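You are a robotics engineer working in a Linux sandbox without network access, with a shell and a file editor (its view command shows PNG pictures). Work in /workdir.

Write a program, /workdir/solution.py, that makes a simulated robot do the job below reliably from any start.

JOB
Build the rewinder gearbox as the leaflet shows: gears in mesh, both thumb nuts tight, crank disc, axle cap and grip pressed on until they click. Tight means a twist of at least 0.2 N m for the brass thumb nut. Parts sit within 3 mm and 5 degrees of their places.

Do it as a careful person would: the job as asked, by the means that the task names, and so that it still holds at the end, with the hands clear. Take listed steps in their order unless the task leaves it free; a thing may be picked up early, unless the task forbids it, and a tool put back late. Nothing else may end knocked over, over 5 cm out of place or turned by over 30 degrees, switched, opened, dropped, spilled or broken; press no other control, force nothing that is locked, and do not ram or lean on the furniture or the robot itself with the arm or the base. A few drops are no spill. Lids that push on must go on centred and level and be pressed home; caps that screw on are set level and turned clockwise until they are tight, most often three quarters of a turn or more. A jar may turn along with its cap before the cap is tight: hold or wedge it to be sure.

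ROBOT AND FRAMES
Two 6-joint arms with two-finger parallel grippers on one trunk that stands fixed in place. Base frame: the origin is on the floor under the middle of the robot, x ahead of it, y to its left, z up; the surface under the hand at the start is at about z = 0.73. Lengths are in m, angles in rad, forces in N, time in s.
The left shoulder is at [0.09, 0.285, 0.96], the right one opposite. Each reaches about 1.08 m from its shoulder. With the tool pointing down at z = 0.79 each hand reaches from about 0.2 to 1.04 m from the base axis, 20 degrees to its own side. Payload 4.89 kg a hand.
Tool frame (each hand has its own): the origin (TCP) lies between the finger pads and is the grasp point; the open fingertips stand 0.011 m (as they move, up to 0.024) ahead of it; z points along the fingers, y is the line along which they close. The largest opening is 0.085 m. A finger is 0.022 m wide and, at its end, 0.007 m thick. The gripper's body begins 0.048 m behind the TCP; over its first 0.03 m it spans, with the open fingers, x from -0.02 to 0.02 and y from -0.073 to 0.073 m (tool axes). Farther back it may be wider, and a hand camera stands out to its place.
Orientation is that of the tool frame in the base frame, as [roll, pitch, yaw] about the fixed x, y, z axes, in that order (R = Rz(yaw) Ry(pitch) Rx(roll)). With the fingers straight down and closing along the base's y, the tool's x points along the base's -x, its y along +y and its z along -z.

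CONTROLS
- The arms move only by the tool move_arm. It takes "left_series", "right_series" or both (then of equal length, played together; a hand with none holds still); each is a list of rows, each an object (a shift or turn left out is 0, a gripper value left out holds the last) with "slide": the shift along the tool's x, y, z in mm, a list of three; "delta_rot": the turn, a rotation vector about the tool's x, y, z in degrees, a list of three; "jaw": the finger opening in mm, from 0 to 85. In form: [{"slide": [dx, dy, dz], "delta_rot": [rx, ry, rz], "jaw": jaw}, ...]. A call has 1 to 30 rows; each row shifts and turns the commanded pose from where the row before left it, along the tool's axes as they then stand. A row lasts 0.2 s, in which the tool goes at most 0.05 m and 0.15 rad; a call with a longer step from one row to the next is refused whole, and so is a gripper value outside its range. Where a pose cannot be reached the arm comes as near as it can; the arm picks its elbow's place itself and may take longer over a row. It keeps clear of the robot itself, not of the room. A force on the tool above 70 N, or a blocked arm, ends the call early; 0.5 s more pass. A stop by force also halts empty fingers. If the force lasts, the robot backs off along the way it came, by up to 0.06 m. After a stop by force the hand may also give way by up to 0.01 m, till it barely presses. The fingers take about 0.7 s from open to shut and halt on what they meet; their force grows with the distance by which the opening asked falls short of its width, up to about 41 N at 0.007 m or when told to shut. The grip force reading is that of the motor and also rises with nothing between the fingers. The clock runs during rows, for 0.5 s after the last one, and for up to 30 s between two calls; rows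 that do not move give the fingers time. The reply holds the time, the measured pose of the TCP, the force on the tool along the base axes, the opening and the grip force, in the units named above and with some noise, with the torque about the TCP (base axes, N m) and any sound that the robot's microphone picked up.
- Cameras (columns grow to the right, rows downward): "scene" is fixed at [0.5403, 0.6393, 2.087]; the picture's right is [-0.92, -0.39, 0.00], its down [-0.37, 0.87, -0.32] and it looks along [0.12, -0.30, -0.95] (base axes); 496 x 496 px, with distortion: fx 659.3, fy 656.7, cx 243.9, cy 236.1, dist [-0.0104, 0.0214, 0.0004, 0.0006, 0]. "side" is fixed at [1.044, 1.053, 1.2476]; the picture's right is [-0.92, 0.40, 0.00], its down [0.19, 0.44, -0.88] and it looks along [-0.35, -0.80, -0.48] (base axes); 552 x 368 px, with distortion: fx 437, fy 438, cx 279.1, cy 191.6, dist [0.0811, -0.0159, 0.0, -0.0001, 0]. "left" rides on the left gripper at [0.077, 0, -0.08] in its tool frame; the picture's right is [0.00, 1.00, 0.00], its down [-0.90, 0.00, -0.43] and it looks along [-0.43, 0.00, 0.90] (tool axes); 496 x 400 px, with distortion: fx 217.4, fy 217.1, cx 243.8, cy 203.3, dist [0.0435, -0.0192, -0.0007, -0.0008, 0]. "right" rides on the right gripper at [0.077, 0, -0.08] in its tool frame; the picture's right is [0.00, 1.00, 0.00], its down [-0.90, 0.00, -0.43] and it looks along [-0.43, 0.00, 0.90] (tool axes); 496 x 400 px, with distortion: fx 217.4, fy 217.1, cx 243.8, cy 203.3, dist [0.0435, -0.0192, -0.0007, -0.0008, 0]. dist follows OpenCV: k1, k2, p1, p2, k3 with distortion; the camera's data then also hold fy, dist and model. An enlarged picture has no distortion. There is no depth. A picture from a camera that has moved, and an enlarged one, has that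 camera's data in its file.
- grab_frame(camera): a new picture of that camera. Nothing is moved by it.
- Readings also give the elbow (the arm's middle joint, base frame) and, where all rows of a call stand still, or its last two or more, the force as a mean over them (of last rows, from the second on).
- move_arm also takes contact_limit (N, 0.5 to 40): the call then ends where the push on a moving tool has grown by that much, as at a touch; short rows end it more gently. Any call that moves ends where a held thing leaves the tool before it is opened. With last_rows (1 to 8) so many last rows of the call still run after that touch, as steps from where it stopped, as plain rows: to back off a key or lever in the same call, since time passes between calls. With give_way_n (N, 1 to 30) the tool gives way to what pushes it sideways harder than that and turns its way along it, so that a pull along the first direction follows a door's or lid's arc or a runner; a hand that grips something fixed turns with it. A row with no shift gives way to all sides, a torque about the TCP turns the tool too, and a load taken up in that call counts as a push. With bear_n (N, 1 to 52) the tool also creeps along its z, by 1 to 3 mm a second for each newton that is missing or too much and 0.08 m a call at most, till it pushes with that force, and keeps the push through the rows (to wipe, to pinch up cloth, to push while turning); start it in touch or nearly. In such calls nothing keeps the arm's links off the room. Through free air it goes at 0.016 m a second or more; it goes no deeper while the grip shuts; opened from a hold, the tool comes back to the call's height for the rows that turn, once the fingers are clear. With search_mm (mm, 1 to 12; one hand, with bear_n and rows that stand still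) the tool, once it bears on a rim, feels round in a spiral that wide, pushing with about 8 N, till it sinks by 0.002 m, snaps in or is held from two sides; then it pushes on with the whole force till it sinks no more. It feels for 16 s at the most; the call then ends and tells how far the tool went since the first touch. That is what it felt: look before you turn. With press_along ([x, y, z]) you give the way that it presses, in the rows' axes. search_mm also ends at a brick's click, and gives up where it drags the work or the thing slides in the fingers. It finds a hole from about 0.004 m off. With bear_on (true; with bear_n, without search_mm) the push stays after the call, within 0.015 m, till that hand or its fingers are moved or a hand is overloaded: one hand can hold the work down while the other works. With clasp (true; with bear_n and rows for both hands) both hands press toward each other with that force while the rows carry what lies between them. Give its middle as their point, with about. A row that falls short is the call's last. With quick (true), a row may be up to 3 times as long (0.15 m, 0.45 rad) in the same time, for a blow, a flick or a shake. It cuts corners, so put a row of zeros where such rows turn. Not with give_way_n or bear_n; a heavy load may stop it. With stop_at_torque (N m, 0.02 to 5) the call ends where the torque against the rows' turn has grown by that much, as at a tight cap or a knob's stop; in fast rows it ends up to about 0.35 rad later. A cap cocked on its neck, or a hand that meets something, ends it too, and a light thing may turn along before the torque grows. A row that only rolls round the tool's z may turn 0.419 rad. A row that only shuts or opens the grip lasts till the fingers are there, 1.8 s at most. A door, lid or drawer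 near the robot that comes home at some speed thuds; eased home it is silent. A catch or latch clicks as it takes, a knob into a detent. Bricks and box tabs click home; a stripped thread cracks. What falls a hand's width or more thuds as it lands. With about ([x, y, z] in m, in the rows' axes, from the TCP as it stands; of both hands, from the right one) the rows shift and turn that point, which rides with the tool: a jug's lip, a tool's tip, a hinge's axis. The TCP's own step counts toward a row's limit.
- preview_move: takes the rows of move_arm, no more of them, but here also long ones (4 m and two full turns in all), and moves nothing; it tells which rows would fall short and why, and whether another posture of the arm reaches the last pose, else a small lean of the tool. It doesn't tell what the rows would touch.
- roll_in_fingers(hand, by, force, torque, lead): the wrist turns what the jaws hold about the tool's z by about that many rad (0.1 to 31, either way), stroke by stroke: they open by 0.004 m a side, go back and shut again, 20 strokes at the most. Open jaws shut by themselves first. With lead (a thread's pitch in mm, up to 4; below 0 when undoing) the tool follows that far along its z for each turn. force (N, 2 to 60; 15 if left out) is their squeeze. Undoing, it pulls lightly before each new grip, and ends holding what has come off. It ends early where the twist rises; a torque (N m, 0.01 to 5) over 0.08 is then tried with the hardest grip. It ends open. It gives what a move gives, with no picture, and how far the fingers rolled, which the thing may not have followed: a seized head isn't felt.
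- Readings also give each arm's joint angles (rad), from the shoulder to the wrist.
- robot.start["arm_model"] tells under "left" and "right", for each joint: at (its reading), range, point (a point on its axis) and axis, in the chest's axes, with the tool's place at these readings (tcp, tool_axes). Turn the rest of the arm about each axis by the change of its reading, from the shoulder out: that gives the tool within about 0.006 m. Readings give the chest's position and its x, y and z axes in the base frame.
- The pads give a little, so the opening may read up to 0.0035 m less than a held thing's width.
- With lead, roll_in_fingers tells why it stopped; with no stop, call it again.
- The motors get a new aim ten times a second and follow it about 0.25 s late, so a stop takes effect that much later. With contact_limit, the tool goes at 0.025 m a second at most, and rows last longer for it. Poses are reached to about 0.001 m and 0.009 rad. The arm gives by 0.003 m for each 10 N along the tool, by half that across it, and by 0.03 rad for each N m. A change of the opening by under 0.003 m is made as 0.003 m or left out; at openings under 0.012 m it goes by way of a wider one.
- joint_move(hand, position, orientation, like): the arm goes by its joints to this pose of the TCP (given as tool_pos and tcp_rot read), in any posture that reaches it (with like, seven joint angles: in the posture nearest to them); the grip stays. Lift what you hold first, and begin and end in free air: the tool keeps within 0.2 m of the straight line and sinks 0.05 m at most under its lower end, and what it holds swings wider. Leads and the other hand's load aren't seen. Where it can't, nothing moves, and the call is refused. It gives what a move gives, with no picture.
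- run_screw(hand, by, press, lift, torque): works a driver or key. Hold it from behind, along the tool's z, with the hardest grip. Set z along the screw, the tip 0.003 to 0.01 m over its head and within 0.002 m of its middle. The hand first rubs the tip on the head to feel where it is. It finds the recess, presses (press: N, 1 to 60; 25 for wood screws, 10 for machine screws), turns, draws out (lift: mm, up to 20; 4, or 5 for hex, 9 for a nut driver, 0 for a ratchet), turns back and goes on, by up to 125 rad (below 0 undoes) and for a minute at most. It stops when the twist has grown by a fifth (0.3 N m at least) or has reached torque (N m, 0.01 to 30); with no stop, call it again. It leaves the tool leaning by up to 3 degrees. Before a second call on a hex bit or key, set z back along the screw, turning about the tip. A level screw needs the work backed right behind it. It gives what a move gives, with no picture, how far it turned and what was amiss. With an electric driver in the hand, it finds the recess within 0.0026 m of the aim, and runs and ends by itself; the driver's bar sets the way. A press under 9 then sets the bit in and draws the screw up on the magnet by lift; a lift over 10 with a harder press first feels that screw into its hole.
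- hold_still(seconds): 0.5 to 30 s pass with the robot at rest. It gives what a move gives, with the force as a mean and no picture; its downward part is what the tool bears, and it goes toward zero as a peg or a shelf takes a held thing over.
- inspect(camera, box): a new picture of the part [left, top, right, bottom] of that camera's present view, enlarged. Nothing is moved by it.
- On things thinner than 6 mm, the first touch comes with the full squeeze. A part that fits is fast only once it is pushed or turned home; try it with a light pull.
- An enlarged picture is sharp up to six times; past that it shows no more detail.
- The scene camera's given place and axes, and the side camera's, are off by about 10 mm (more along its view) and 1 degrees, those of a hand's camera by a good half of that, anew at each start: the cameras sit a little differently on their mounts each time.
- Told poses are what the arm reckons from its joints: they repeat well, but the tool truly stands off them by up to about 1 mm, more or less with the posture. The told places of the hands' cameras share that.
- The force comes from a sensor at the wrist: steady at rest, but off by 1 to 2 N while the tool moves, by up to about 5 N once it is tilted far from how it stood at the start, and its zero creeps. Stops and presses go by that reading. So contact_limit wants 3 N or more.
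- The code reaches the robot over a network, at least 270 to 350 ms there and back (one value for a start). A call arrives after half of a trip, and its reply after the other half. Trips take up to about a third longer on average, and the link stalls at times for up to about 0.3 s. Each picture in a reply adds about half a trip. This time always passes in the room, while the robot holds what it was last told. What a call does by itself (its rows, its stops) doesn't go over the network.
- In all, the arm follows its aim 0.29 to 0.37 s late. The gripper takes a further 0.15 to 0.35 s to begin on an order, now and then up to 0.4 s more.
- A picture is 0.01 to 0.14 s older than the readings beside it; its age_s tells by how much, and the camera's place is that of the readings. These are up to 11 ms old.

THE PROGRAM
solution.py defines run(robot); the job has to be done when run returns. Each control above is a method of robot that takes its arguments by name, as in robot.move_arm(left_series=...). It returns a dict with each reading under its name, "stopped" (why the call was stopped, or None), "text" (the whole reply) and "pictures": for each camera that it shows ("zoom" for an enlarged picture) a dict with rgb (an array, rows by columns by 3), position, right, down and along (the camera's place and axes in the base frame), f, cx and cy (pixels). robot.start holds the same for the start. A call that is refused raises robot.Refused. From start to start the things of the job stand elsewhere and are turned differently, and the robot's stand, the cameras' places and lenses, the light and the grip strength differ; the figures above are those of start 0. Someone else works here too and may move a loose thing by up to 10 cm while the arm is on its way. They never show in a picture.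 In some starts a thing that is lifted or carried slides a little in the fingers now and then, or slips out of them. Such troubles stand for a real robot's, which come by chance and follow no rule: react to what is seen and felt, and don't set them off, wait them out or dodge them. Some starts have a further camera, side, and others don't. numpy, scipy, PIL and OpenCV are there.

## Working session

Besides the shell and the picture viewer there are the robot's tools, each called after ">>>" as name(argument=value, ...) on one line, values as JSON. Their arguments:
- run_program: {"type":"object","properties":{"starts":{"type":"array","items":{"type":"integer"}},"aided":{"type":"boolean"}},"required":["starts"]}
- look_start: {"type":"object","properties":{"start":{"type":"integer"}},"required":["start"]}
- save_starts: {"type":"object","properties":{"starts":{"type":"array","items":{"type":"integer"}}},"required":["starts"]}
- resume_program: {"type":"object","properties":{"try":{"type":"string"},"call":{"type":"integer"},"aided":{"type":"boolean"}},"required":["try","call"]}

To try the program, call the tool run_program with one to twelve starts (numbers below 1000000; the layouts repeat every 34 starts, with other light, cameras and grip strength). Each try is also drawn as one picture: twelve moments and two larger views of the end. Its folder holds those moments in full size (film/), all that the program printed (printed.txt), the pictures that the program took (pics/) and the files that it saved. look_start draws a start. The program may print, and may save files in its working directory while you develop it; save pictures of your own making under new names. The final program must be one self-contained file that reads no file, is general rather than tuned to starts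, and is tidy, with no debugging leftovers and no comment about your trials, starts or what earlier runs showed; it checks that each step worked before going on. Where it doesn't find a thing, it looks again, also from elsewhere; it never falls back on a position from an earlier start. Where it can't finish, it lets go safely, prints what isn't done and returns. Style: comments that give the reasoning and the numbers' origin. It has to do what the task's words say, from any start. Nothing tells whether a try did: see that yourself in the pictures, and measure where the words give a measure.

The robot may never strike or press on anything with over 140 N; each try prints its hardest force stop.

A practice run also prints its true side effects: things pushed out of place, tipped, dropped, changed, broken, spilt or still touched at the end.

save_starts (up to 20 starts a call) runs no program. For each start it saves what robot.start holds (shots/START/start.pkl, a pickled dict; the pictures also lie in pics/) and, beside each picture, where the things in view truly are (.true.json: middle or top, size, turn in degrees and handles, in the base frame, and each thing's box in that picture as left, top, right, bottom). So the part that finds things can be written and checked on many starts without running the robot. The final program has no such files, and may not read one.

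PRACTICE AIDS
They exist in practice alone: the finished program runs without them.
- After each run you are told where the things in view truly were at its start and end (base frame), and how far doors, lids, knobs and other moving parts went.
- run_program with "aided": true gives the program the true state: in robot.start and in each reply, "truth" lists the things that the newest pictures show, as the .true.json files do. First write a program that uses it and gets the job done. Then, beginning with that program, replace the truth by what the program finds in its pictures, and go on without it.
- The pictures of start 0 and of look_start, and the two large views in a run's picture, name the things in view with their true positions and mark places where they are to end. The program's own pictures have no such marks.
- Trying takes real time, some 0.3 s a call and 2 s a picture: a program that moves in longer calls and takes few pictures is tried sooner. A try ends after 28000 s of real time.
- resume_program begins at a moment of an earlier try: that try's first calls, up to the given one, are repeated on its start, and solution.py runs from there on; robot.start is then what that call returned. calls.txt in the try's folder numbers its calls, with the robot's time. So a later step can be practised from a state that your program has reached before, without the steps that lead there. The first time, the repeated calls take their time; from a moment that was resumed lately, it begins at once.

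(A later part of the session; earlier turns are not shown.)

```bash
cd /workdir && cat src/60_eye.py src/70_worker.py
```

```text
# ---------------------------------------------------------------------------
# The hand's camera
# ---------------------------------------------------------------------------

def view_of(picture):
    left, _, right = np.linalg.svd(np.c_[picture['right'], picture['down'], picture['along']])
    told = Pose(picture['position'], left @ right)
    return View(picture['rgb'], told, picture['f'], (picture['cx'], picture['cy']), told)


def tool_of(view):
    """The tool's pose when the view was taken. It is steadier than the tool's own readings."""
    return view.told @ HAND_CAMERA.inverse()


class Eye:
    # Places for a part in the tool's frame: clear of the fingers, and some 45 degrees apart.
    STANDS = np.array([(-45, 0, 75), (85, 75, 75), (85, -75, 75), (20, 0, 65),
                       (-50, 0, 125), (85, 95, 125), (85, -95, 125), (60, 0, 125)]) * MM

    def __init__(self, robot, arm):
        self.robot, self.arm = robot, arm
        self.lens = view_of(robot.start['pictures']['left'])
        self.lens.camera = Pose()
        self.mount = Pose()

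    def camera(self, tool):
        return tool @ HAND_CAMERA @ self.mount

    def pixels(self, tool, points):
        return self.lens.project(self.camera(tool).local(points))

    def zoom(self, points, margin, screens=()):
        """An enlarged picture of the points and a margin around them."""
        around = (np.reshape(points, (-1, 1, 3)) + margin * np.vstack([np.eye(3), -np.eye(3)])).reshape(-1, 3)
        full = np.array(self.lens.rgb.shape[1::-1], float)
        pixels = np.clip(self.pixels(self.arm.aim, around), 0, full)
        size = full * np.clip((np.ptp(pixels, axis=0) / full).max(), 1 / 6, 1)     # sharp up to six times
        corner = np.clip((pixels.min(axis=0) + pixels.max(axis=0) - size) / 2, 0, full - size)
        view = view_of(self.robot.inspect(camera='left', box=np.r_[corner, corner + size].tolist())['pictures']['zoom'])
        view.camera = view.told @ self.mount
        view.screens = [(hand_shape(round(self.arm.opening / MM)), tool_of(view))]
        view.screens += [(thing.kind, thing.pose) for thing in screens]
        return view

    def viewpoint(self, bench, thing, earlier):
        """A free tool pose with a clear view of the thing, from another side than the earlier rays."""
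        point, here, options = thing.middle, self.arm.aim, []
        outward = level(bearing(point - SHOULDER) + np.pi / 2)
        for lean, heading, stand in itertools.product((0, 0.3, 0.6, 0.85), np.arange(8) * np.pi / 4, self.STANDS):
            R = pointing(tilt_and_heading(here.R)[1] + heading, -outward * lean)
            tool = Pose(point - R @ stand, R)
            at = Posture(tool)
            if at.possible(0.01):
                ray = self.camera(tool).p - point
                fresh = min([angle_between(ray, other) for other in earlier] + [45 * DEG])
                cost = (5 * np.linalg.norm(tool.p - here.p) + abs(at.roll - Posture(here).roll) + 2 * lean
                        + 25 * np.linalg.norm(ray) + 6 * max(angle_between(ray, UP) - 45 * DEG, 0) - 8 * fresh)
                options.append((cost, tool))
        others = [t for t in bench.near(point, 0.12) if t is not thing]
        samples = point + np.vstack([circle(0, 0, min(thing.kind.extent, 0.03), z, 8)[0] for z in (0, 0.01)])
        found = None
        for cost, tool in sorted(options, key=lambda o: o[0]):
            if found and cost > found[0]:
                break
            eye = self.camera(tool).p
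            screens = [(t.kind, t.pose) for t in others] + [(hand_shape(round(self.arm.opening / MM)), tool)]
            hidden = np.any([shape.hides(pose.local(samples), pose.local(eye), 0) for shape, pose in screens], axis=0)
            cost += 8 * (hidden | ~self.lens.covers(self.pixels(tool, samples), 20)).mean()
            if (not found or cost < found[0]) and bench.room(tool, self.arm.opening) > 15 * MM:
                found = (cost, tool)
        if not found:
            raise Trouble(f'no place to look at the {thing.kind.name} from')
        return found[1]


# ---------------------------------------------------------------------------
# Getting about, and keeping track of the parts
# ---------------------------------------------------------------------------

# Both hands out of the scene camera's sight of the board, and a high place from which all is in reach.
RIGHT_PARK = np.array([0.33, -0.25, 1.2])
LEFT_PARKS = (Pose((0.25, 0.75, 1.05), pointing(0.7)), Pose((0.25, 0.12, 1.15), pointing(-0.7)))
HUB = Pose((0.58, 0.42, 1.02), pointing(0))
# The hand's turn and lean, and the base's place in the tool's frame (mm), for measuring the camera's mount.
MOUNT_LOOKS = ((0, 0, (0, 0, 180)), (0, 0, (50, 110, 130)), (0, 0, (50, -110, 130)), (0, -.4, (0, 0, 140)),
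               (-1.3, 0, (-40, 0, 130)), (-1.3, .3, (60, 0, 150)), (-2.6, 0, (70, 0, 130)), (-2.6, -.4, (0, 0, 130)),
               (0, .3, (0, 0, 150)), (1.3, 0, (70, 0, 130)), (2.6, 0, (30, 90, 130)), (2.6, -.4, (30, -70, 130)))
# The board and the table around it, in squares (middle, half side) of the board's frame.
PATCHES = [((x, y), (0.125, 0.125)) for x in (-0.375, -0.125, 0.125, 0.375) for y in (-0.2, 0.05)]


def levelled(pose, z=None):
    return Pose((*pose.p[:2], pose.p[2] if z is None else z), turn(UP * bearing(pose.R[:, 0])))


def family(kind):
    """The kinds that the scene camera can mistake for this one."""
    return (SHORT, MEDIUM, TALL) if kind.tint == 'white' else (kind,)


class Surveyor:
    """Moves the left hand clear of all that is known, and finds things with the two cameras."""

    def __init__(self, robot):
        self.robot = robot
        self.arm = Arm(robot, 'left')
        self.eye = Eye(robot, self.arm)
        self.bench = None
        self.scene_error = Pose()     # takes the scene camera from its told pose to its true one
        self.load = None              # the part in the hand; its pose is in the tool's frame
        self.empty = []               # (tint, place) where a close look showed nothing

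    def room(self, tool, opening):
        room = self.bench.room(tool, opening)
        if self.load:
            room = min(room, self.bench.gaps((tool @ self.load.pose)(self.load.kind.skin)).min())
        return room

    def underside(self, tool):
        fingers = tool(finger_ends(self.arm.opening, self.arm.opening))[:, 2].min()
        return min(fingers, lowest(self.load.kind, tool @ self.load.pose)) if self.load else fingers

    def is_clear(self, route, openings):
        """A way must keep 12 mm from everything, less only near its ends.

        It also passes over the tallest loose part (38 mm), since one may have been moved unseen.
        """
        start, goal = self.arm.aim, route[-1]
        path = [pose for a, b in zip([start] + route, route) for pose in blend(a, b, 12 * MM, 0.1)]
        for pose in path:
            climbs = [self.underside(end) - MM + 0.6 * np.linalg.norm((pose.p - end.p)[:2]) for end in (start, goal)]
            if not Posture(pose).possible(-0.002) or self.underside(pose) < min(self.bench.top + 43 * MM, *climbs):
                return False
        for opening in openings:
            ends = [(end, self.room(end, opening)) for end in (start, goal)]
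            for pose in path:
                need = min(12 * MM, *(room - MM + 0.15 * np.linalg.norm(pose.p - end.p) for end, room in ends))
                if self.room(pose, opening) < need:
                    return False
        return True

    def travel(self, goal, jaw=None):
        """Go by the lowest way that is clear, so that a part that slips out does not fall far."""
        start = self.arm.aim
        routes = [[goal]]
        for height in self.bench.top + np.array([0.07, 0.095, 0.125, 0.16, 0.22]):
            rise = [max(height - pose.p[2], 0) for pose in (start, goal)]
            routes.append([start.shifted(UP * rise[0]), goal.shifted(UP * rise[1]), goal])
            routes.append([backed(start, rise[0]), backed(goal, rise[1]), goal])
        routes += [[route[0], HUB, *route[1:]] for route in routes[3:]]
        for route in routes:
            if self.is_clear(route, {self.arm.opening, jaw or self.arm.opening}):
                return self.arm.go(*route, jaw=jaw, step=0.025 if self.load else 0.04)
        raise Trouble('no clear way')

    def scene_views(self):
        """The whole picture of the scene camera, and 16 enlarged tiles that overlap a little."""
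        side = self.robot.start['pictures']['scene']['rgb'].shape[0]
        corners = np.linspace(0, side - side // 4 - 6, 4)
        boxes = [[0, 0, side, side]] + [[x, y, x + side // 4 + 6, y + side // 4 + 6] for x in corners for y in corners]
        views = [view_of(self.robot.inspect(camera='scene', box=box)['pictures']['zoom']) for box in boxes]
        for view in views:
            view.camera = self.scene_error @ view.told
        return views[0], views[1:]

    def mosaic(self, tiles, board):
        for tile in tiles:
            tile.camera = self.scene_error @ tile.told
        return from_above(tiles, board((0, -0.05, BOARD.height)), (0.54, 0.32), 0.6 * MM, bearing(board.R[:, 0]))

    def survey(self):
        """Find the board and the base, take the cameras' errors out, and note where the parts seem to be."""
        right = Arm(self.robot, 'right')
        right.play([Pose(p, right.aim.R) for p in np.linspace(right.aim.p, RIGHT_PARK, 16)[1:]])
        for park in LEFT_PARKS:
            self.arm.go(park)
            self.scene_error = Pose()
            whole, tiles = self.scene_views()
            seen = find_board(whole, tiles)
            if not seen:
                continue
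            board = levelled(seen, TABLE_HEIGHT)
            self.scene_error = board @ seen.inverse()
            for guess in find_long(self.mosaic(tiles, board), BASE, board, 0)[:2]:
                self.bench = Bench(board, guess.pose)
                if self.measure_mount():
                    change = levelled(self.bench.base.pose) @ guess.pose.inverse()
                    self.scene_error = change @ self.scene_error
                    self.bench.board.pose = change @ board
                    return self.note_parts([(self.mosaic(tiles, self.bench.board.pose), PATCHES)], LOOSE_KINDS)
            self.arm.go(HUB)
        raise Trouble('the base was not found')

    def measure_mount(self):
        """Look at the base from all round. Gives its pose and the error of the camera's mount."""
        bench, looks = self.bench, []
        bench.base.sure = False
        self.eye.mount = Pose()
        self.arm.go(HUB)
        for turned, lean, stand in MOUNT_LOOKS:
            base = bench.base.pose
            point = base(UP * 18 * MM)
            heading, outward = Posture(Pose(point, DOWNWARD)).azimuth, level(bearing(point - SHOULDER) + np.pi / 2)
            axes = (turn(-outward * more) @ leaning(heading + turned, lean) for more in np.arange(0, 1, 0.05))
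            tools = (Pose(point - R @ stand * MM, R) for R in axes)
            tool = next((t for t in tools if Posture(t).possible(0.005) and bench.room(t, OPEN) > 15 * MM), None)
            if not tool:
                continue
            self.travel(tool, OPEN)
            view = self.eye.zoom(base(BASE.corners), 10 * MM if looks else 30 * MM)
            guess = search([view], BASE, [turn(UP * a * DEG) @ base.R for a in (-2, 0, 2)], base(BASE.middle),
                           20 * MM if looks else 45 * MM, base.p[2] + PLUS_MINUS * 12 * MM)[0]
            fit = refine([view], BASE, guess, (5, 3, 2, 1.2, 0.7, 0.4, 0.3), stiff((50, 50, 20), (1, 1, 9)))
            if fit.share > 0.4:
                looks.append((view, edge_matches(view, BASE, fit.pose, 0.4 * MM, 1.5 * MM)))
                self.eye.mount, bench.base.pose, error = fit_mount(looks, self.eye.mount,
                                                                   base if looks[1:] else fit.pose)
        if len(looks) < 5 or error > 0.5 * MM:
            return False
        bench.base.pose = levelled(right_way_round([view for view, _ in looks], BASE, bench.base.pose))
        bench.base.sure = True
        return True

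    def missing(self, kind):
        """How many of the kind's family are neither mounted, nor in the hand, nor seen from close by."""
        known = [t for t in [*self.bench.loose, *self.bench.mounted, self.load] if t and t.sure]
        return sum(k.count - sum(t.kind is k for t in known) for k in family(kind))

    def is_new(self, kind, middle):
        """Whether a sighting is not of a known thing, of the leaflet's drawings or of a place found empty."""
        bench = self.bench
        others = [t for t in bench.loose + bench.mounted if t.kind.tint == kind.tint or t.sure and t in bench.loose]
        return (bench.board.pose.local(middle)[1] < LEAFLET_FOOT.p[1] + 13 * MM
                and all(t.kind.distance(t.pose.local(middle)) > (3 if t.kind.tint != kind.tint else 7) * MM
                        for t in others)
                and all(tint != kind.tint or np.linalg.norm((place - middle)[:2]) > 12 * MM
                        for tint, place in self.empty))

    def note_parts(self, looks, kinds, on_base=False):
        """Put the likeliest places of the missing parts on the bench. A look is a view and its patches."""
        bench, board = self.bench, self.bench.board.pose
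        for kind in kinds:
            wanted = self.missing(kind) - sum(not t.sure and t.kind in family(kind) for t in bench.loose)
            found = []
            for view, patches in looks if wanted > 0 else ():
                if kind is BRIDGE:
                    found += [(fit.score, fit.pose) for fit in find_long(view, BRIDGE, board, 9 * MM)]
                else:
                    found += sightings(view, kind, board, patches)
            for _, pose in sorted(found, key=lambda f: -f[0]):
                middle = pose(kind.middle)
                if wanted and self.is_new(kind, middle) and (on_base or not self.over_base(middle)):
                    bench.loose.append(Thing(kind, pose, sure=False))
                    wanted -= 1

    def over_base(self, point, margin=0.0):
        return (np.abs(self.bench.base.pose.local(point)[:2]) < BASE.boxes[0, 2:4] + margin).all()

    def screens(self, thing, distance=0.1):
        return [t for t in self.bench.near(thing.middle, distance) if t is not thing and t.sure] + self.in_hand()

    def in_hand(self):
        return [Thing(self.load.kind, self.arm.aim @ self.load.pose)] if self.load else []

    def close_look(self, thing, margin):
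        return self.eye.zoom(thing.pose(thing.kind.corners), margin, self.screens(thing))

    def examine(self, thing):
        """Look at a loose part from two sides, or three. It ends sure, or is struck off the bench."""
        bench, views = self.bench, []
        thing.sure = False
        floor = (bench.table - 3 * MM, bench.top + (60 if self.over_base(thing.middle, 15 * MM) else 11) * MM)

        def possible(kind, pose):
            return bench.gaps(pose(kind.skin), skip=bench.loose).min() > -4.5 * MM

        for _ in range(4):
            self.travel(self.eye.viewpoint(bench, thing, [view.camera.p - thing.middle for view in views]))
            views.append(self.close_look(thing, 22 * MM))
            if len(views) < 2:
                continue
            kind, fit = identify(views[-2:], family(thing.kind), thing.middle, 22 * MM, floor, possible)
            twins = [t for t in bench.loose + bench.mounted if t.sure and t.kind.tint == kind.tint
                     and np.linalg.norm(t.middle - fit.pose(kind.middle)) < 6 * MM]
            if twins or fit.colour < 0.1 or fit.share < 0.2:
                break
            # A part that is found far from where the views were aimed is cut off in them.
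            framed = np.linalg.norm(fit.pose(kind.middle) - thing.middle) < 15 * MM
            if fit.share > 0.42 and framed and possible(kind, fit.pose):
                thing.kind, thing.pose, thing.sure, thing.views = kind, fit.pose, True, views[-2:]
                if kind is BRIDGE and lowest(BRIDGE, fit.pose) > bench.top + 6 * MM:
                    bench.rests = bench.rests or [Thing(RESTS, fit.pose)]
                return
            thing.pose = fit.pose.shifted(fit.pose(kind.middle) - fit.pose(thing.kind.middle))
        bench.loose.remove(thing)
        self.empty.append((thing.kind.tint, thing.middle))

    def examine_all(self):
        while any(not t.sure for t in self.bench.loose):
            self.examine(min((t for t in self.bench.loose if not t.sure),
                             key=lambda t: np.linalg.norm(t.middle - self.arm.aim.p)))

    def looks_from_afar(self):
        self.travel(LEFT_PARKS[0])
        return [(self.mosaic(self.scene_views()[1], self.bench.board.pose), PATCHES)]

    def looks_from_above(self):
        """The hand's camera over each patch in turn; it sees what is hidden from the scene camera."""
        looks = []
        for middle, half in PATCHES:
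            point = self.bench.board.pose((*middle, BOARD.height))
            heading, outward = Posture(Pose(point, DOWNWARD)).azimuth, level(bearing(point - SHOULDER) + np.pi / 2)
            tools = (Pose(point - R @ (0.06, 0, 0.2), R)
                     for R in (pointing(heading, -outward * lean) for lean in np.arange(0, 1, 0.1)))
            tool = next((t for t in tools if Posture(t).possible(0.01) and self.room(t, OPEN) > 15 * MM), None)
            if tool:
                self.travel(tool)
                looks.append((self.eye.zoom(point, 1.3 * half[0]), [(middle, half)]))
        return looks

    def locate(self, kind):
        """A loose part of this kind that has been seen from close by. Searches till there is one."""
        bench, looks = self.bench, None
        for take_looks in (None, self.looks_from_afar, None, None, self.looks_from_above, None, None):
            if take_looks:
                looks = take_looks()
            if looks:
                self.note_parts(looks, [kind], on_base=True)
            self.examine_all()
            found = [t for t in bench.loose if t.kind is kind]
            if found:
                self.empty = []
                return min(found, key=lambda t: t.tilt + np.linalg.norm(t.middle - SHOULDER))
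            if self.missing(kind) <= 0:
                # The family is complete without it, so one of the others was misjudged or has been moved.
                for thing in bench.loose:
                    thing.sure &= thing.kind not in family(kind)
        self.empty = []
        raise Trouble(f'the {kind.name} was not found')

    def base_views(self):
        """The base in two or three enlarged pictures, as far as the camera has it in view."""
        base, views = self.bench.base, []
        for x in (-80, 0, 80):
            piece = base.pose(np.array([(x + a, b, 8) for a in (-40, 40) for b in (-35, 35)]) * MM)
            if self.eye.lens.covers(self.eye.pixels(self.arm.aim, piece)).sum() >= 2:
                views.append(self.eye.zoom(piece, 8 * MM, self.screens(base)))
        return views

    def track_base(self):
        """Take the base's pose anew from where the hand is. Returns whether it lies about where it did."""
        bench, views = self.bench, self.base_views()
        pose, weights = bench.base.pose, stiff((5, 5, 0.7), (0.15, 0.15, 3))
        fit = refine(views, BASE, pose, (2.5, 1.5, 0.8, 0.5, 0.3), weights)
        if fit.share < 0.5:
            guess = search(views, BASE, [turn(UP * a * DEG) @ pose.R for a in range(-12, 13, 2)], pose(BASE.middle),
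                           25 * MM, pose.p[2] + PLUS_MINUS * MM)[0]
            fit = best([fit, refine(views, BASE, levelled(guess, pose.p[2]), (4, 2.5, 1.5, 0.8, 0.5, 0.3), weights)])
        if fit.share > 0.42:
            bench.base_is_at(levelled(fit.pose))
        return fit.share > 0.42

    def find_base(self):
        """Track the base from a free place; if it has been moved far, the scene camera looks for it first."""
        bench = self.bench
        for attempt in range(3):
            if attempt:
                view, _ = self.looks_from_afar()[0]
                fits = find_long(view, BASE, bench.board.pose, 0)[attempt - 1:attempt]
                if fits:
                    bench.base_is_at(levelled(fits[0].pose, bench.base.pose.p[2]))
            self.travel(self.eye.viewpoint(bench, bench.base, []))
            if self.track_base():
                return
        raise Trouble('the base was not found')
```

```bash
cd /workdir && cat src/80_handler.py src/90_builder.py
```

```text
# ---------------------------------------------------------------------------
# Taking parts up and setting them down
# ---------------------------------------------------------------------------

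TOUCH = 4.5        # N: over the 1 to 2 N that the force is off by in motion, under the 5 to 7 N that slide the base


class Handler(Surveyor):
    def __init__(self, robot):
        super().__init__(robot)
        self.grasp = None             # the grasp on the load
        self.setbacks = 0             # in the present step
        self.chance = np.random.default_rng(0)

    def whim(self):
        return 4 * self.setbacks * self.chance.random()

    def trace_board(self, thing):
        """Where a part lies near the board's edge, the close views of it also tell just where the edge runs."""
        board = self.bench.board
        off_edge = np.abs(np.abs(board.pose.local(thing.middle)[:2]) - BOARD.boxes[0, 2:4]).min()
        if off_edge < thing.kind.extent + 25 * MM:
            for view in thing.views:
                view.screens = [screen for screen in view.screens if screen[0] is not BOARD] + [(thing.kind, thing.pose)]
            fit = refine(thing.views, BOARD, board.pose, (4, 2.5, 1.5, 0.8), stiff((4, 4, 0.5), (0.01, 0.01, 0.2)), MM)
            if fit.share > 0.3:
                board.pose = levelled(fit.pose, board.pose.p[2])

    def pick(self, thing, grasp):
        """Take the part and lift it clear. A last look shows whether it is still there, and just where."""
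        arm, kind = self.arm, thing.kind
        self.travel(backed(grasp.tool, BACK_OFF), grasp.opening)
        view = self.close_look(thing, 6 * MM)
        fit = refine([view], kind, thing.pose, (1.5, 0.8, 0.5, 0.3), stiff((3, 3, 0.4), (0.1, 0.1, 3)))
        shift = (fit.pose(kind.middle) - thing.middle) * (1, 1, 0)
        if fit.share < 0.4 or np.linalg.norm(shift) > 2.5 * MM:
            thing.sure = False
            return False
        thing.pose = thing.pose.shifted(shift)
        short = arm.feel(grasp.tool.p + shift - arm.aim.p, TOUCH, 4 * MM)
        if short < 1.5 * MM:
            grasp.held = centred(kind, arm.pose.inverse() @ thing.pose)
            arm.set_jaw(0)
            # The pads give by up to 3.5 mm. A tube taken by its ends may swing round between them.
            if abs(arm.opening - grasp.width) < 4.5 * MM or (grasp.width not in kind.holds and arm.opening > 6 * MM):
                self.bench.loose.remove(thing)
                self.load, self.grasp = Thing(kind, grasp.held), grasp
                rise = self.bench.top + 80 * MM - lowest(kind, thing.pose) if self.over_base(thing.middle) else 25 * MM
                lifted = arm.aim.shifted(UP * rise)
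                arm.move(lifted if Posture(lifted).possible() else backed(arm.aim, BACK_OFF), step=0.012)
                return True
            arm.set_jaw(max(grasp.opening, arm.opening + 10 * MM))
        thing.sure = False
        self.setbacks += 1
        arm.move(backed(arm.aim, BACK_OFF))
        return False

    def let_go(self, play, away):
        """Open by play and back off by the shift away. Returns the part where it was let go."""
        thing = self.in_hand()[0]
        self.arm.set_jaw(min(self.arm.opening + play, OPEN))
        self.load = None
        self.arm.move(self.arm.aim.shifted(away), step=0.012)
        return thing

    def set_down(self):
        """Put the load on a free place of the board, upright if the grasp allows."""
        tool = plan_set_down(self.bench, self.load.kind, self.load.pose, self.grasp.width, self.grasp.lean)
        if not tool:
            raise Trouble('no free place on the board')
        self.travel(tool.shifted(UP * 25 * MM))
        self.arm.feel(-UP * 26.5 * MM, TOUCH - 1, 2 * MM)
        thing = self.let_go(12 * MM, -BACK_OFF * self.arm.aim.axis)
        thing.pose = thing.pose.shifted(UP * (self.bench.top - lowest(thing.kind, thing.pose)))
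        thing.sure = False
        self.bench.loose.append(thing)

    def restage(self, thing):
        """Move a part that lies, leans, is far off or is hemmed in; failing that, one that is in the way."""
        bench = self.bench
        beside = sorted(set(bench.near(thing.middle, 0.06)) & set(bench.loose) - {thing},
                        key=lambda t: np.linalg.norm(t.middle - thing.middle))
        for part in [thing] + beside:
            def onward(grasp):
                held = centred(part.kind, grasp.tool.inverse() @ part.pose)
                return 0 if plan_set_down(bench, part.kind, held, grasp.width, grasp.lean, [part]) else None

            self.trace_board(part)
            grasp = plan_grasp(bench, part, False, onward, self.whim)
            if grasp:
                return self.pick(part, grasp) and self.set_down()
        thing.sure = False
        raise Trouble(f'no way to take the {thing.kind.name}')

    def fetch(self, seat):
        """Take the part for this seat along its axis, after setting it up for that if need be."""
        for _ in range(8):
            thing, plans = self.locate(seat.kind), {}

            def onward(grasp):
                held = grasp.tool.inverse() @ thing.pose
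                key = (grasp.width, round(held.p[2] / MM)) if seat.kind.round else grasp
                if key not in plans:
                    plans[key] = plan_seating(self.bench, seat, held, grasp.width)
                return plans[key] and plans[key][0]

            self.trace_board(thing)
            grasp = thing.tilt < 3 * DEG and plan_grasp(self.bench, thing, True, onward, self.whim)
            if not grasp:
                self.restage(thing)
            elif self.pick(thing, grasp):
                return
        raise Trouble(f'the {seat.kind.name} could not be taken')

    def measure_load(self):
        """Look how the load sits in the fingers. Returns its pose in the room, or None if it can't be made out.

        One view tells the part's bearing well but its distance poorly. So the fit is held to where
        the part was taken across the fingers, and is free along them, which is the way it slides.
        """
        kind = self.load.kind
        views = [self.eye.zoom(self.in_hand()[0].pose(kind.corners), 8 * MM)]
        tool = tool_of(views[0])
        taken = tool @ self.grasp.held
        weights = stiff((0.35, 1.5, 4), (1, 2, 9), tool.R)
        fit = best(refine(views, kind, start, (1.5, 0.8, 0.5, 0.3), weights) for start in phases(kind, taken))
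        if fit.share < 0.6:
            leans = [turn(tool.R[:, 1] * a * DEG) @ taken.R for a in range(-24, 25, 6)]
            floor = lowest(kind, taken) + np.array([-16, 3]) * MM
            for guess in search(views, kind, leans, taken(kind.middle), MM, floor, keep=3):
                fit = best([fit] + [refine(views, kind, start, stiffness=weights) for start in phases(kind, guess)])
        if fit.share < 0.35:
            return None
        # Unless it has clearly slid, it is at the point of the line of sight nearest to where it was taken.
        pose, moved = fit.pose, fit.pose(kind.middle) - taken(kind.middle)
        if np.linalg.norm(moved) < 1.8 * MM:
            sight = unit(pose(kind.middle) - views[0].camera.p)
            pose = pose.shifted(-sight * (sight @ moved))
        self.load.pose = tool.inverse() @ pose
        return pose

    def bring_base_near(self):
        """Shift the base a little if a stud is out of reach. It is taken across its middle, astride the pins."""
        bench, arm = self.bench, self.arm
        self.find_base()
        # It is to stay within 5 cm and 30 degrees of its place; it goes farther only if nothing else will do.
        movable = [t for t in bench.loose if t.kind is not BRIDGE]
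        for farthest, skip in itertools.product((45 * MM, 0.12), ([], movable)):
            plans = {}

            def onward(grasp):
                plans[grasp] = plan_shift(bench, grasp, skip, farthest)
                return plans[grasp] and plans[grasp][0]

            grasp = plan_grasp(bench, bench.base, True, onward, self.whim, skip)
            if grasp:
                break
        else:
            raise Trouble('the base is out of reach')
        start, goal = bench.base.pose, plans[grasp][1]
        if skip:
            # What lies in the way is cleared first, to a place outside the base's path.
            bench.kept_free = [Thing(BASE, start, sure=False), Thing(BASE, goal, sure=False)]
            return self.restage(min(skip, key=lambda t: min(
                BASE.distance(pose.local(t.pose(t.kind.skin))).min() for pose in (start, goal))))
        self.travel(backed(grasp.tool, BACK_OFF), OPEN)
        if arm.feel(grasp.tool.p - arm.aim.p, TOUCH, 4 * MM) > MM:
            raise Trouble('something is in the way beside the base')
        arm.set_jaw(0)
        if abs(arm.opening - grasp.width) < 4.5 * MM:
            end, lift = goal @ start.inverse() @ arm.aim, UP * 7 * MM
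            arm.move(arm.aim.shifted(lift), end.shifted(lift), end, step=0.005)
            bench.base_is_at(goal)
        arm.set_jaw(OPEN)
        arm.move(arm.aim.shifted(UP * 2 * BACK_OFF), step=0.012)
        bench.kept_free = []
        self.find_base()


# ---------------------------------------------------------------------------
# Building the gearbox
# ---------------------------------------------------------------------------

HOVER = 5 * MM     # a part's foot over the tip of its pin while it is lined up

# The leaflet's steps, with the heights (mm over the base's foot) of each part's foot and of its pin's tip.
STEPS = (Seat(RED, PINS[0], 9, 55),
         Seat(SHORT, PINS[1], 9, 55), Seat(YELLOW, PINS[1], 18, 55),
         Seat(MEDIUM, PINS[2], 9, 55), Seat(GREEN, PINS[2], 27, 55),
         Seat(TALL, PINS[3], 9, 70), Seat(BLUE, PINS[3], 36, 70),
         Seat(PILLAR, STUDS[0], 8, 62), Seat(PILLAR, STUDS[1], 8, 62), Seat(BRIDGE, 0, 46, 70),
         Seat(NUT, STUDS[0], 52, 62), Seat(NUT, STUDS[1], 52, 62),
         Seat(DISC, PINS[3], 54, 70), Seat(CAP, PINS[3], 63, 70), Seat(GRIP, PINS[3] + CRANK, 63, 82))


class Builder(Handler):
    def line_up(self, seat):
        """Bring the load's foot over its pin, by what the camera shows of both. Returns the height to let go at."""
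        bench, arm = self.bench, self.arm
        for attempt in range(3):
            plan = plan_seating(bench, seat, self.load.pose, self.grasp.width)
            if not plan:
                raise Trouble(f'no room to put the {seat.kind.name} on')
            _, seated, lift = plan
            # It may hang lower than it did, so it arrives 12 mm higher than it is lined up.
            upright = Pose(self.load.pose.p, swing(self.load.pose.axis, -UP) @ self.load.pose.R)
            self.travel(seated.shifted(UP * (seat.rise + HOVER + 12 * MM)) @ upright.inverse())
            before = bench.base.pose
            if not self.track_base():
                self.find_base()
            elif np.linalg.norm(before(BASE.corners) - bench.base.pose(BASE.corners), axis=1).max() < 6 * MM:
                break
        # Each move lands some 0.3 mm off by chance, so the corrections are averaged over three stations.
        for count, above in enumerate(np.array([8, 4, 0]) * MM, 1):
            part = self.measure_load()
            if not part or angle_between(self.load.pose.axis, -UP) > 6 * DEG:
                self.set_down()
                raise Trouble(f'the {seat.kind.name} has shifted in the fingers')
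            goal = seat.pose(bench).shifted(UP * (seat.rise + HOVER + above))
            off = goal.p - part.p
            if np.linalg.norm(off[:2]) < 1.5 * MM:
                off[:2] /= count
            # One view tells a lean to about a degree; less than that is left alone.
            righted = swing(part.axis, UP) if angle_between(part.axis, UP) > 2 * DEG else np.eye(3)
            spin = 0 if seat.kind.round else wrap(bearing(goal.R[:, 0]) - bearing(part.R[:, 0]))
            arm.move(arm.aim.turned(turn(UP * spin) @ righted, part.p).shifted(off), step=0.008)
        return lift, seat.rise + HOVER

    def ease(self, free):
        """Give way to the sideways force beyond the reading free; the arm yields 0.15 mm to a newton."""
        return np.clip((self.arm.force - free) * (1, 1, 0) * 0.15 * MM, -MM, MM)

    def lower(self, seat):
        """Thread the load on its pin and take it down as far as it goes."""
        arm = self.arm
        for _ in range(2):
            lift, height = self.line_up(seat)
            free, bottom = arm.force, arm.aim.p[2] - height

            def down():
                arm.feel(UP * min(bottom + lift - 0.5 * MM - arm.aim.p[2], -0.5 * MM), TOUCH, 2 * MM)
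                return arm.aim.p[2] - bottom

            height = down()
            if height > seat.entry - 3 * MM:
                arm.play([arm.aim] * 2, bear_n=5, search_mm=4)
                height = arm.aim.p[2] - bottom
            if height < seat.entry - 2.5 * MM:
                break
            arm.move(arm.aim.shifted(UP * 15 * MM))
        else:
            self.set_down()
            raise Trouble(f'the {seat.kind.name} does not go on its pin')
        # It stops short where it binds, or where tooth meets tooth: ease it, turn it by a part of a tooth, go on.
        for twist in (5, 5, -15, -5, 12.5):
            if height < lift + 2.5 * MM:
                break
            eased = arm.aim.shifted(self.ease(free) + UP * 1.5 * MM)
            pin = seat.pose(self.bench).p
            arm.move(eased, eased.turned(turn(UP * twist * DEG * bool(seat.kind.teeth)), pin))
            height = down()
        return height

    def inspect_seat(self, seat):
        """The part on this seat's pin as a close look finds it, or None."""
        bench, kind = self.bench, seat.kind
        ghost = Thing(kind, seat.pose(bench))
        self.travel(self.eye.viewpoint(bench, ghost, [UP]))
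        if not self.track_base():
            self.find_base()
            ghost.pose = seat.pose(bench)
            self.travel(self.eye.viewpoint(bench, ghost, [UP]))
        pose = ghost.pose = seat.pose(bench)
        views = [self.eye.zoom(np.vstack([pose(kind.corners), pose(kind.corners + UP * seat.rise / 2)]), 5 * MM,
                               [t for t in self.screens(ghost)])]
        ways = [pose.R @ R for R in (spins(10) if kind is DISC else [np.eye(3)])]
        guess = search(views, kind, ways, pose(kind.middle), 0, pose.p[2] + np.array([-2 * MM, seat.rise]))[0]
        fit = best(refine(views, kind, start, (1.5, 0.8, 0.5, 0.3), stiff((0.2, 0.2, 9), (1, 1, 9)))
                   for coarse in (guess, pose) for start in phases(kind, coarse))
        return Thing(kind, fit.pose) if fit.share > 0.4 and fit.colour > 0.1 else None

    def mount(self, seat):
        if not self.load:
            self.fetch(seat)
        self.lower(seat)
        self.let_go(8 * MM, UP * (seat.rise + 15 * MM))
        thing = self.inspect_seat(seat)
        if not thing:
            raise Trouble(f'the {seat.kind.name} is not on its pin')
        if thing.pose.p[2] - seat.pose(self.bench).p[2] > 2 * MM:
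            self.bench.loose.append(thing)
            raise Trouble(f'the {seat.kind.name} sits high')
        self.bench.mounted.append(Thing(seat.kind, seat.pose(self.bench)))

    def recover(self):
        """After a trouble: feel whether the load is still there, and rise into free air."""
        arm = self.arm
        arm.read(self.robot.hold_still(seconds=1))
        arm.aim = arm.pose
        if self.load and arm.opening < 4 * MM:
            self.load = None
        if not self.load:
            arm.set_jaw(max(arm.opening, 20 * MM))
        if self.room(arm.aim, arm.opening) < 10 * MM:
            arm.move(backed(arm.aim, 0.05), step=0.012)

    def step(self, seat):
        self.setbacks = 0
        for _ in range(3):
            try:
                return self.mount(seat)
            except Trouble:
                self.setbacks += 1
                self.recover()
        raise Trouble(f'the {seat.kind.name} is not mounted')
```

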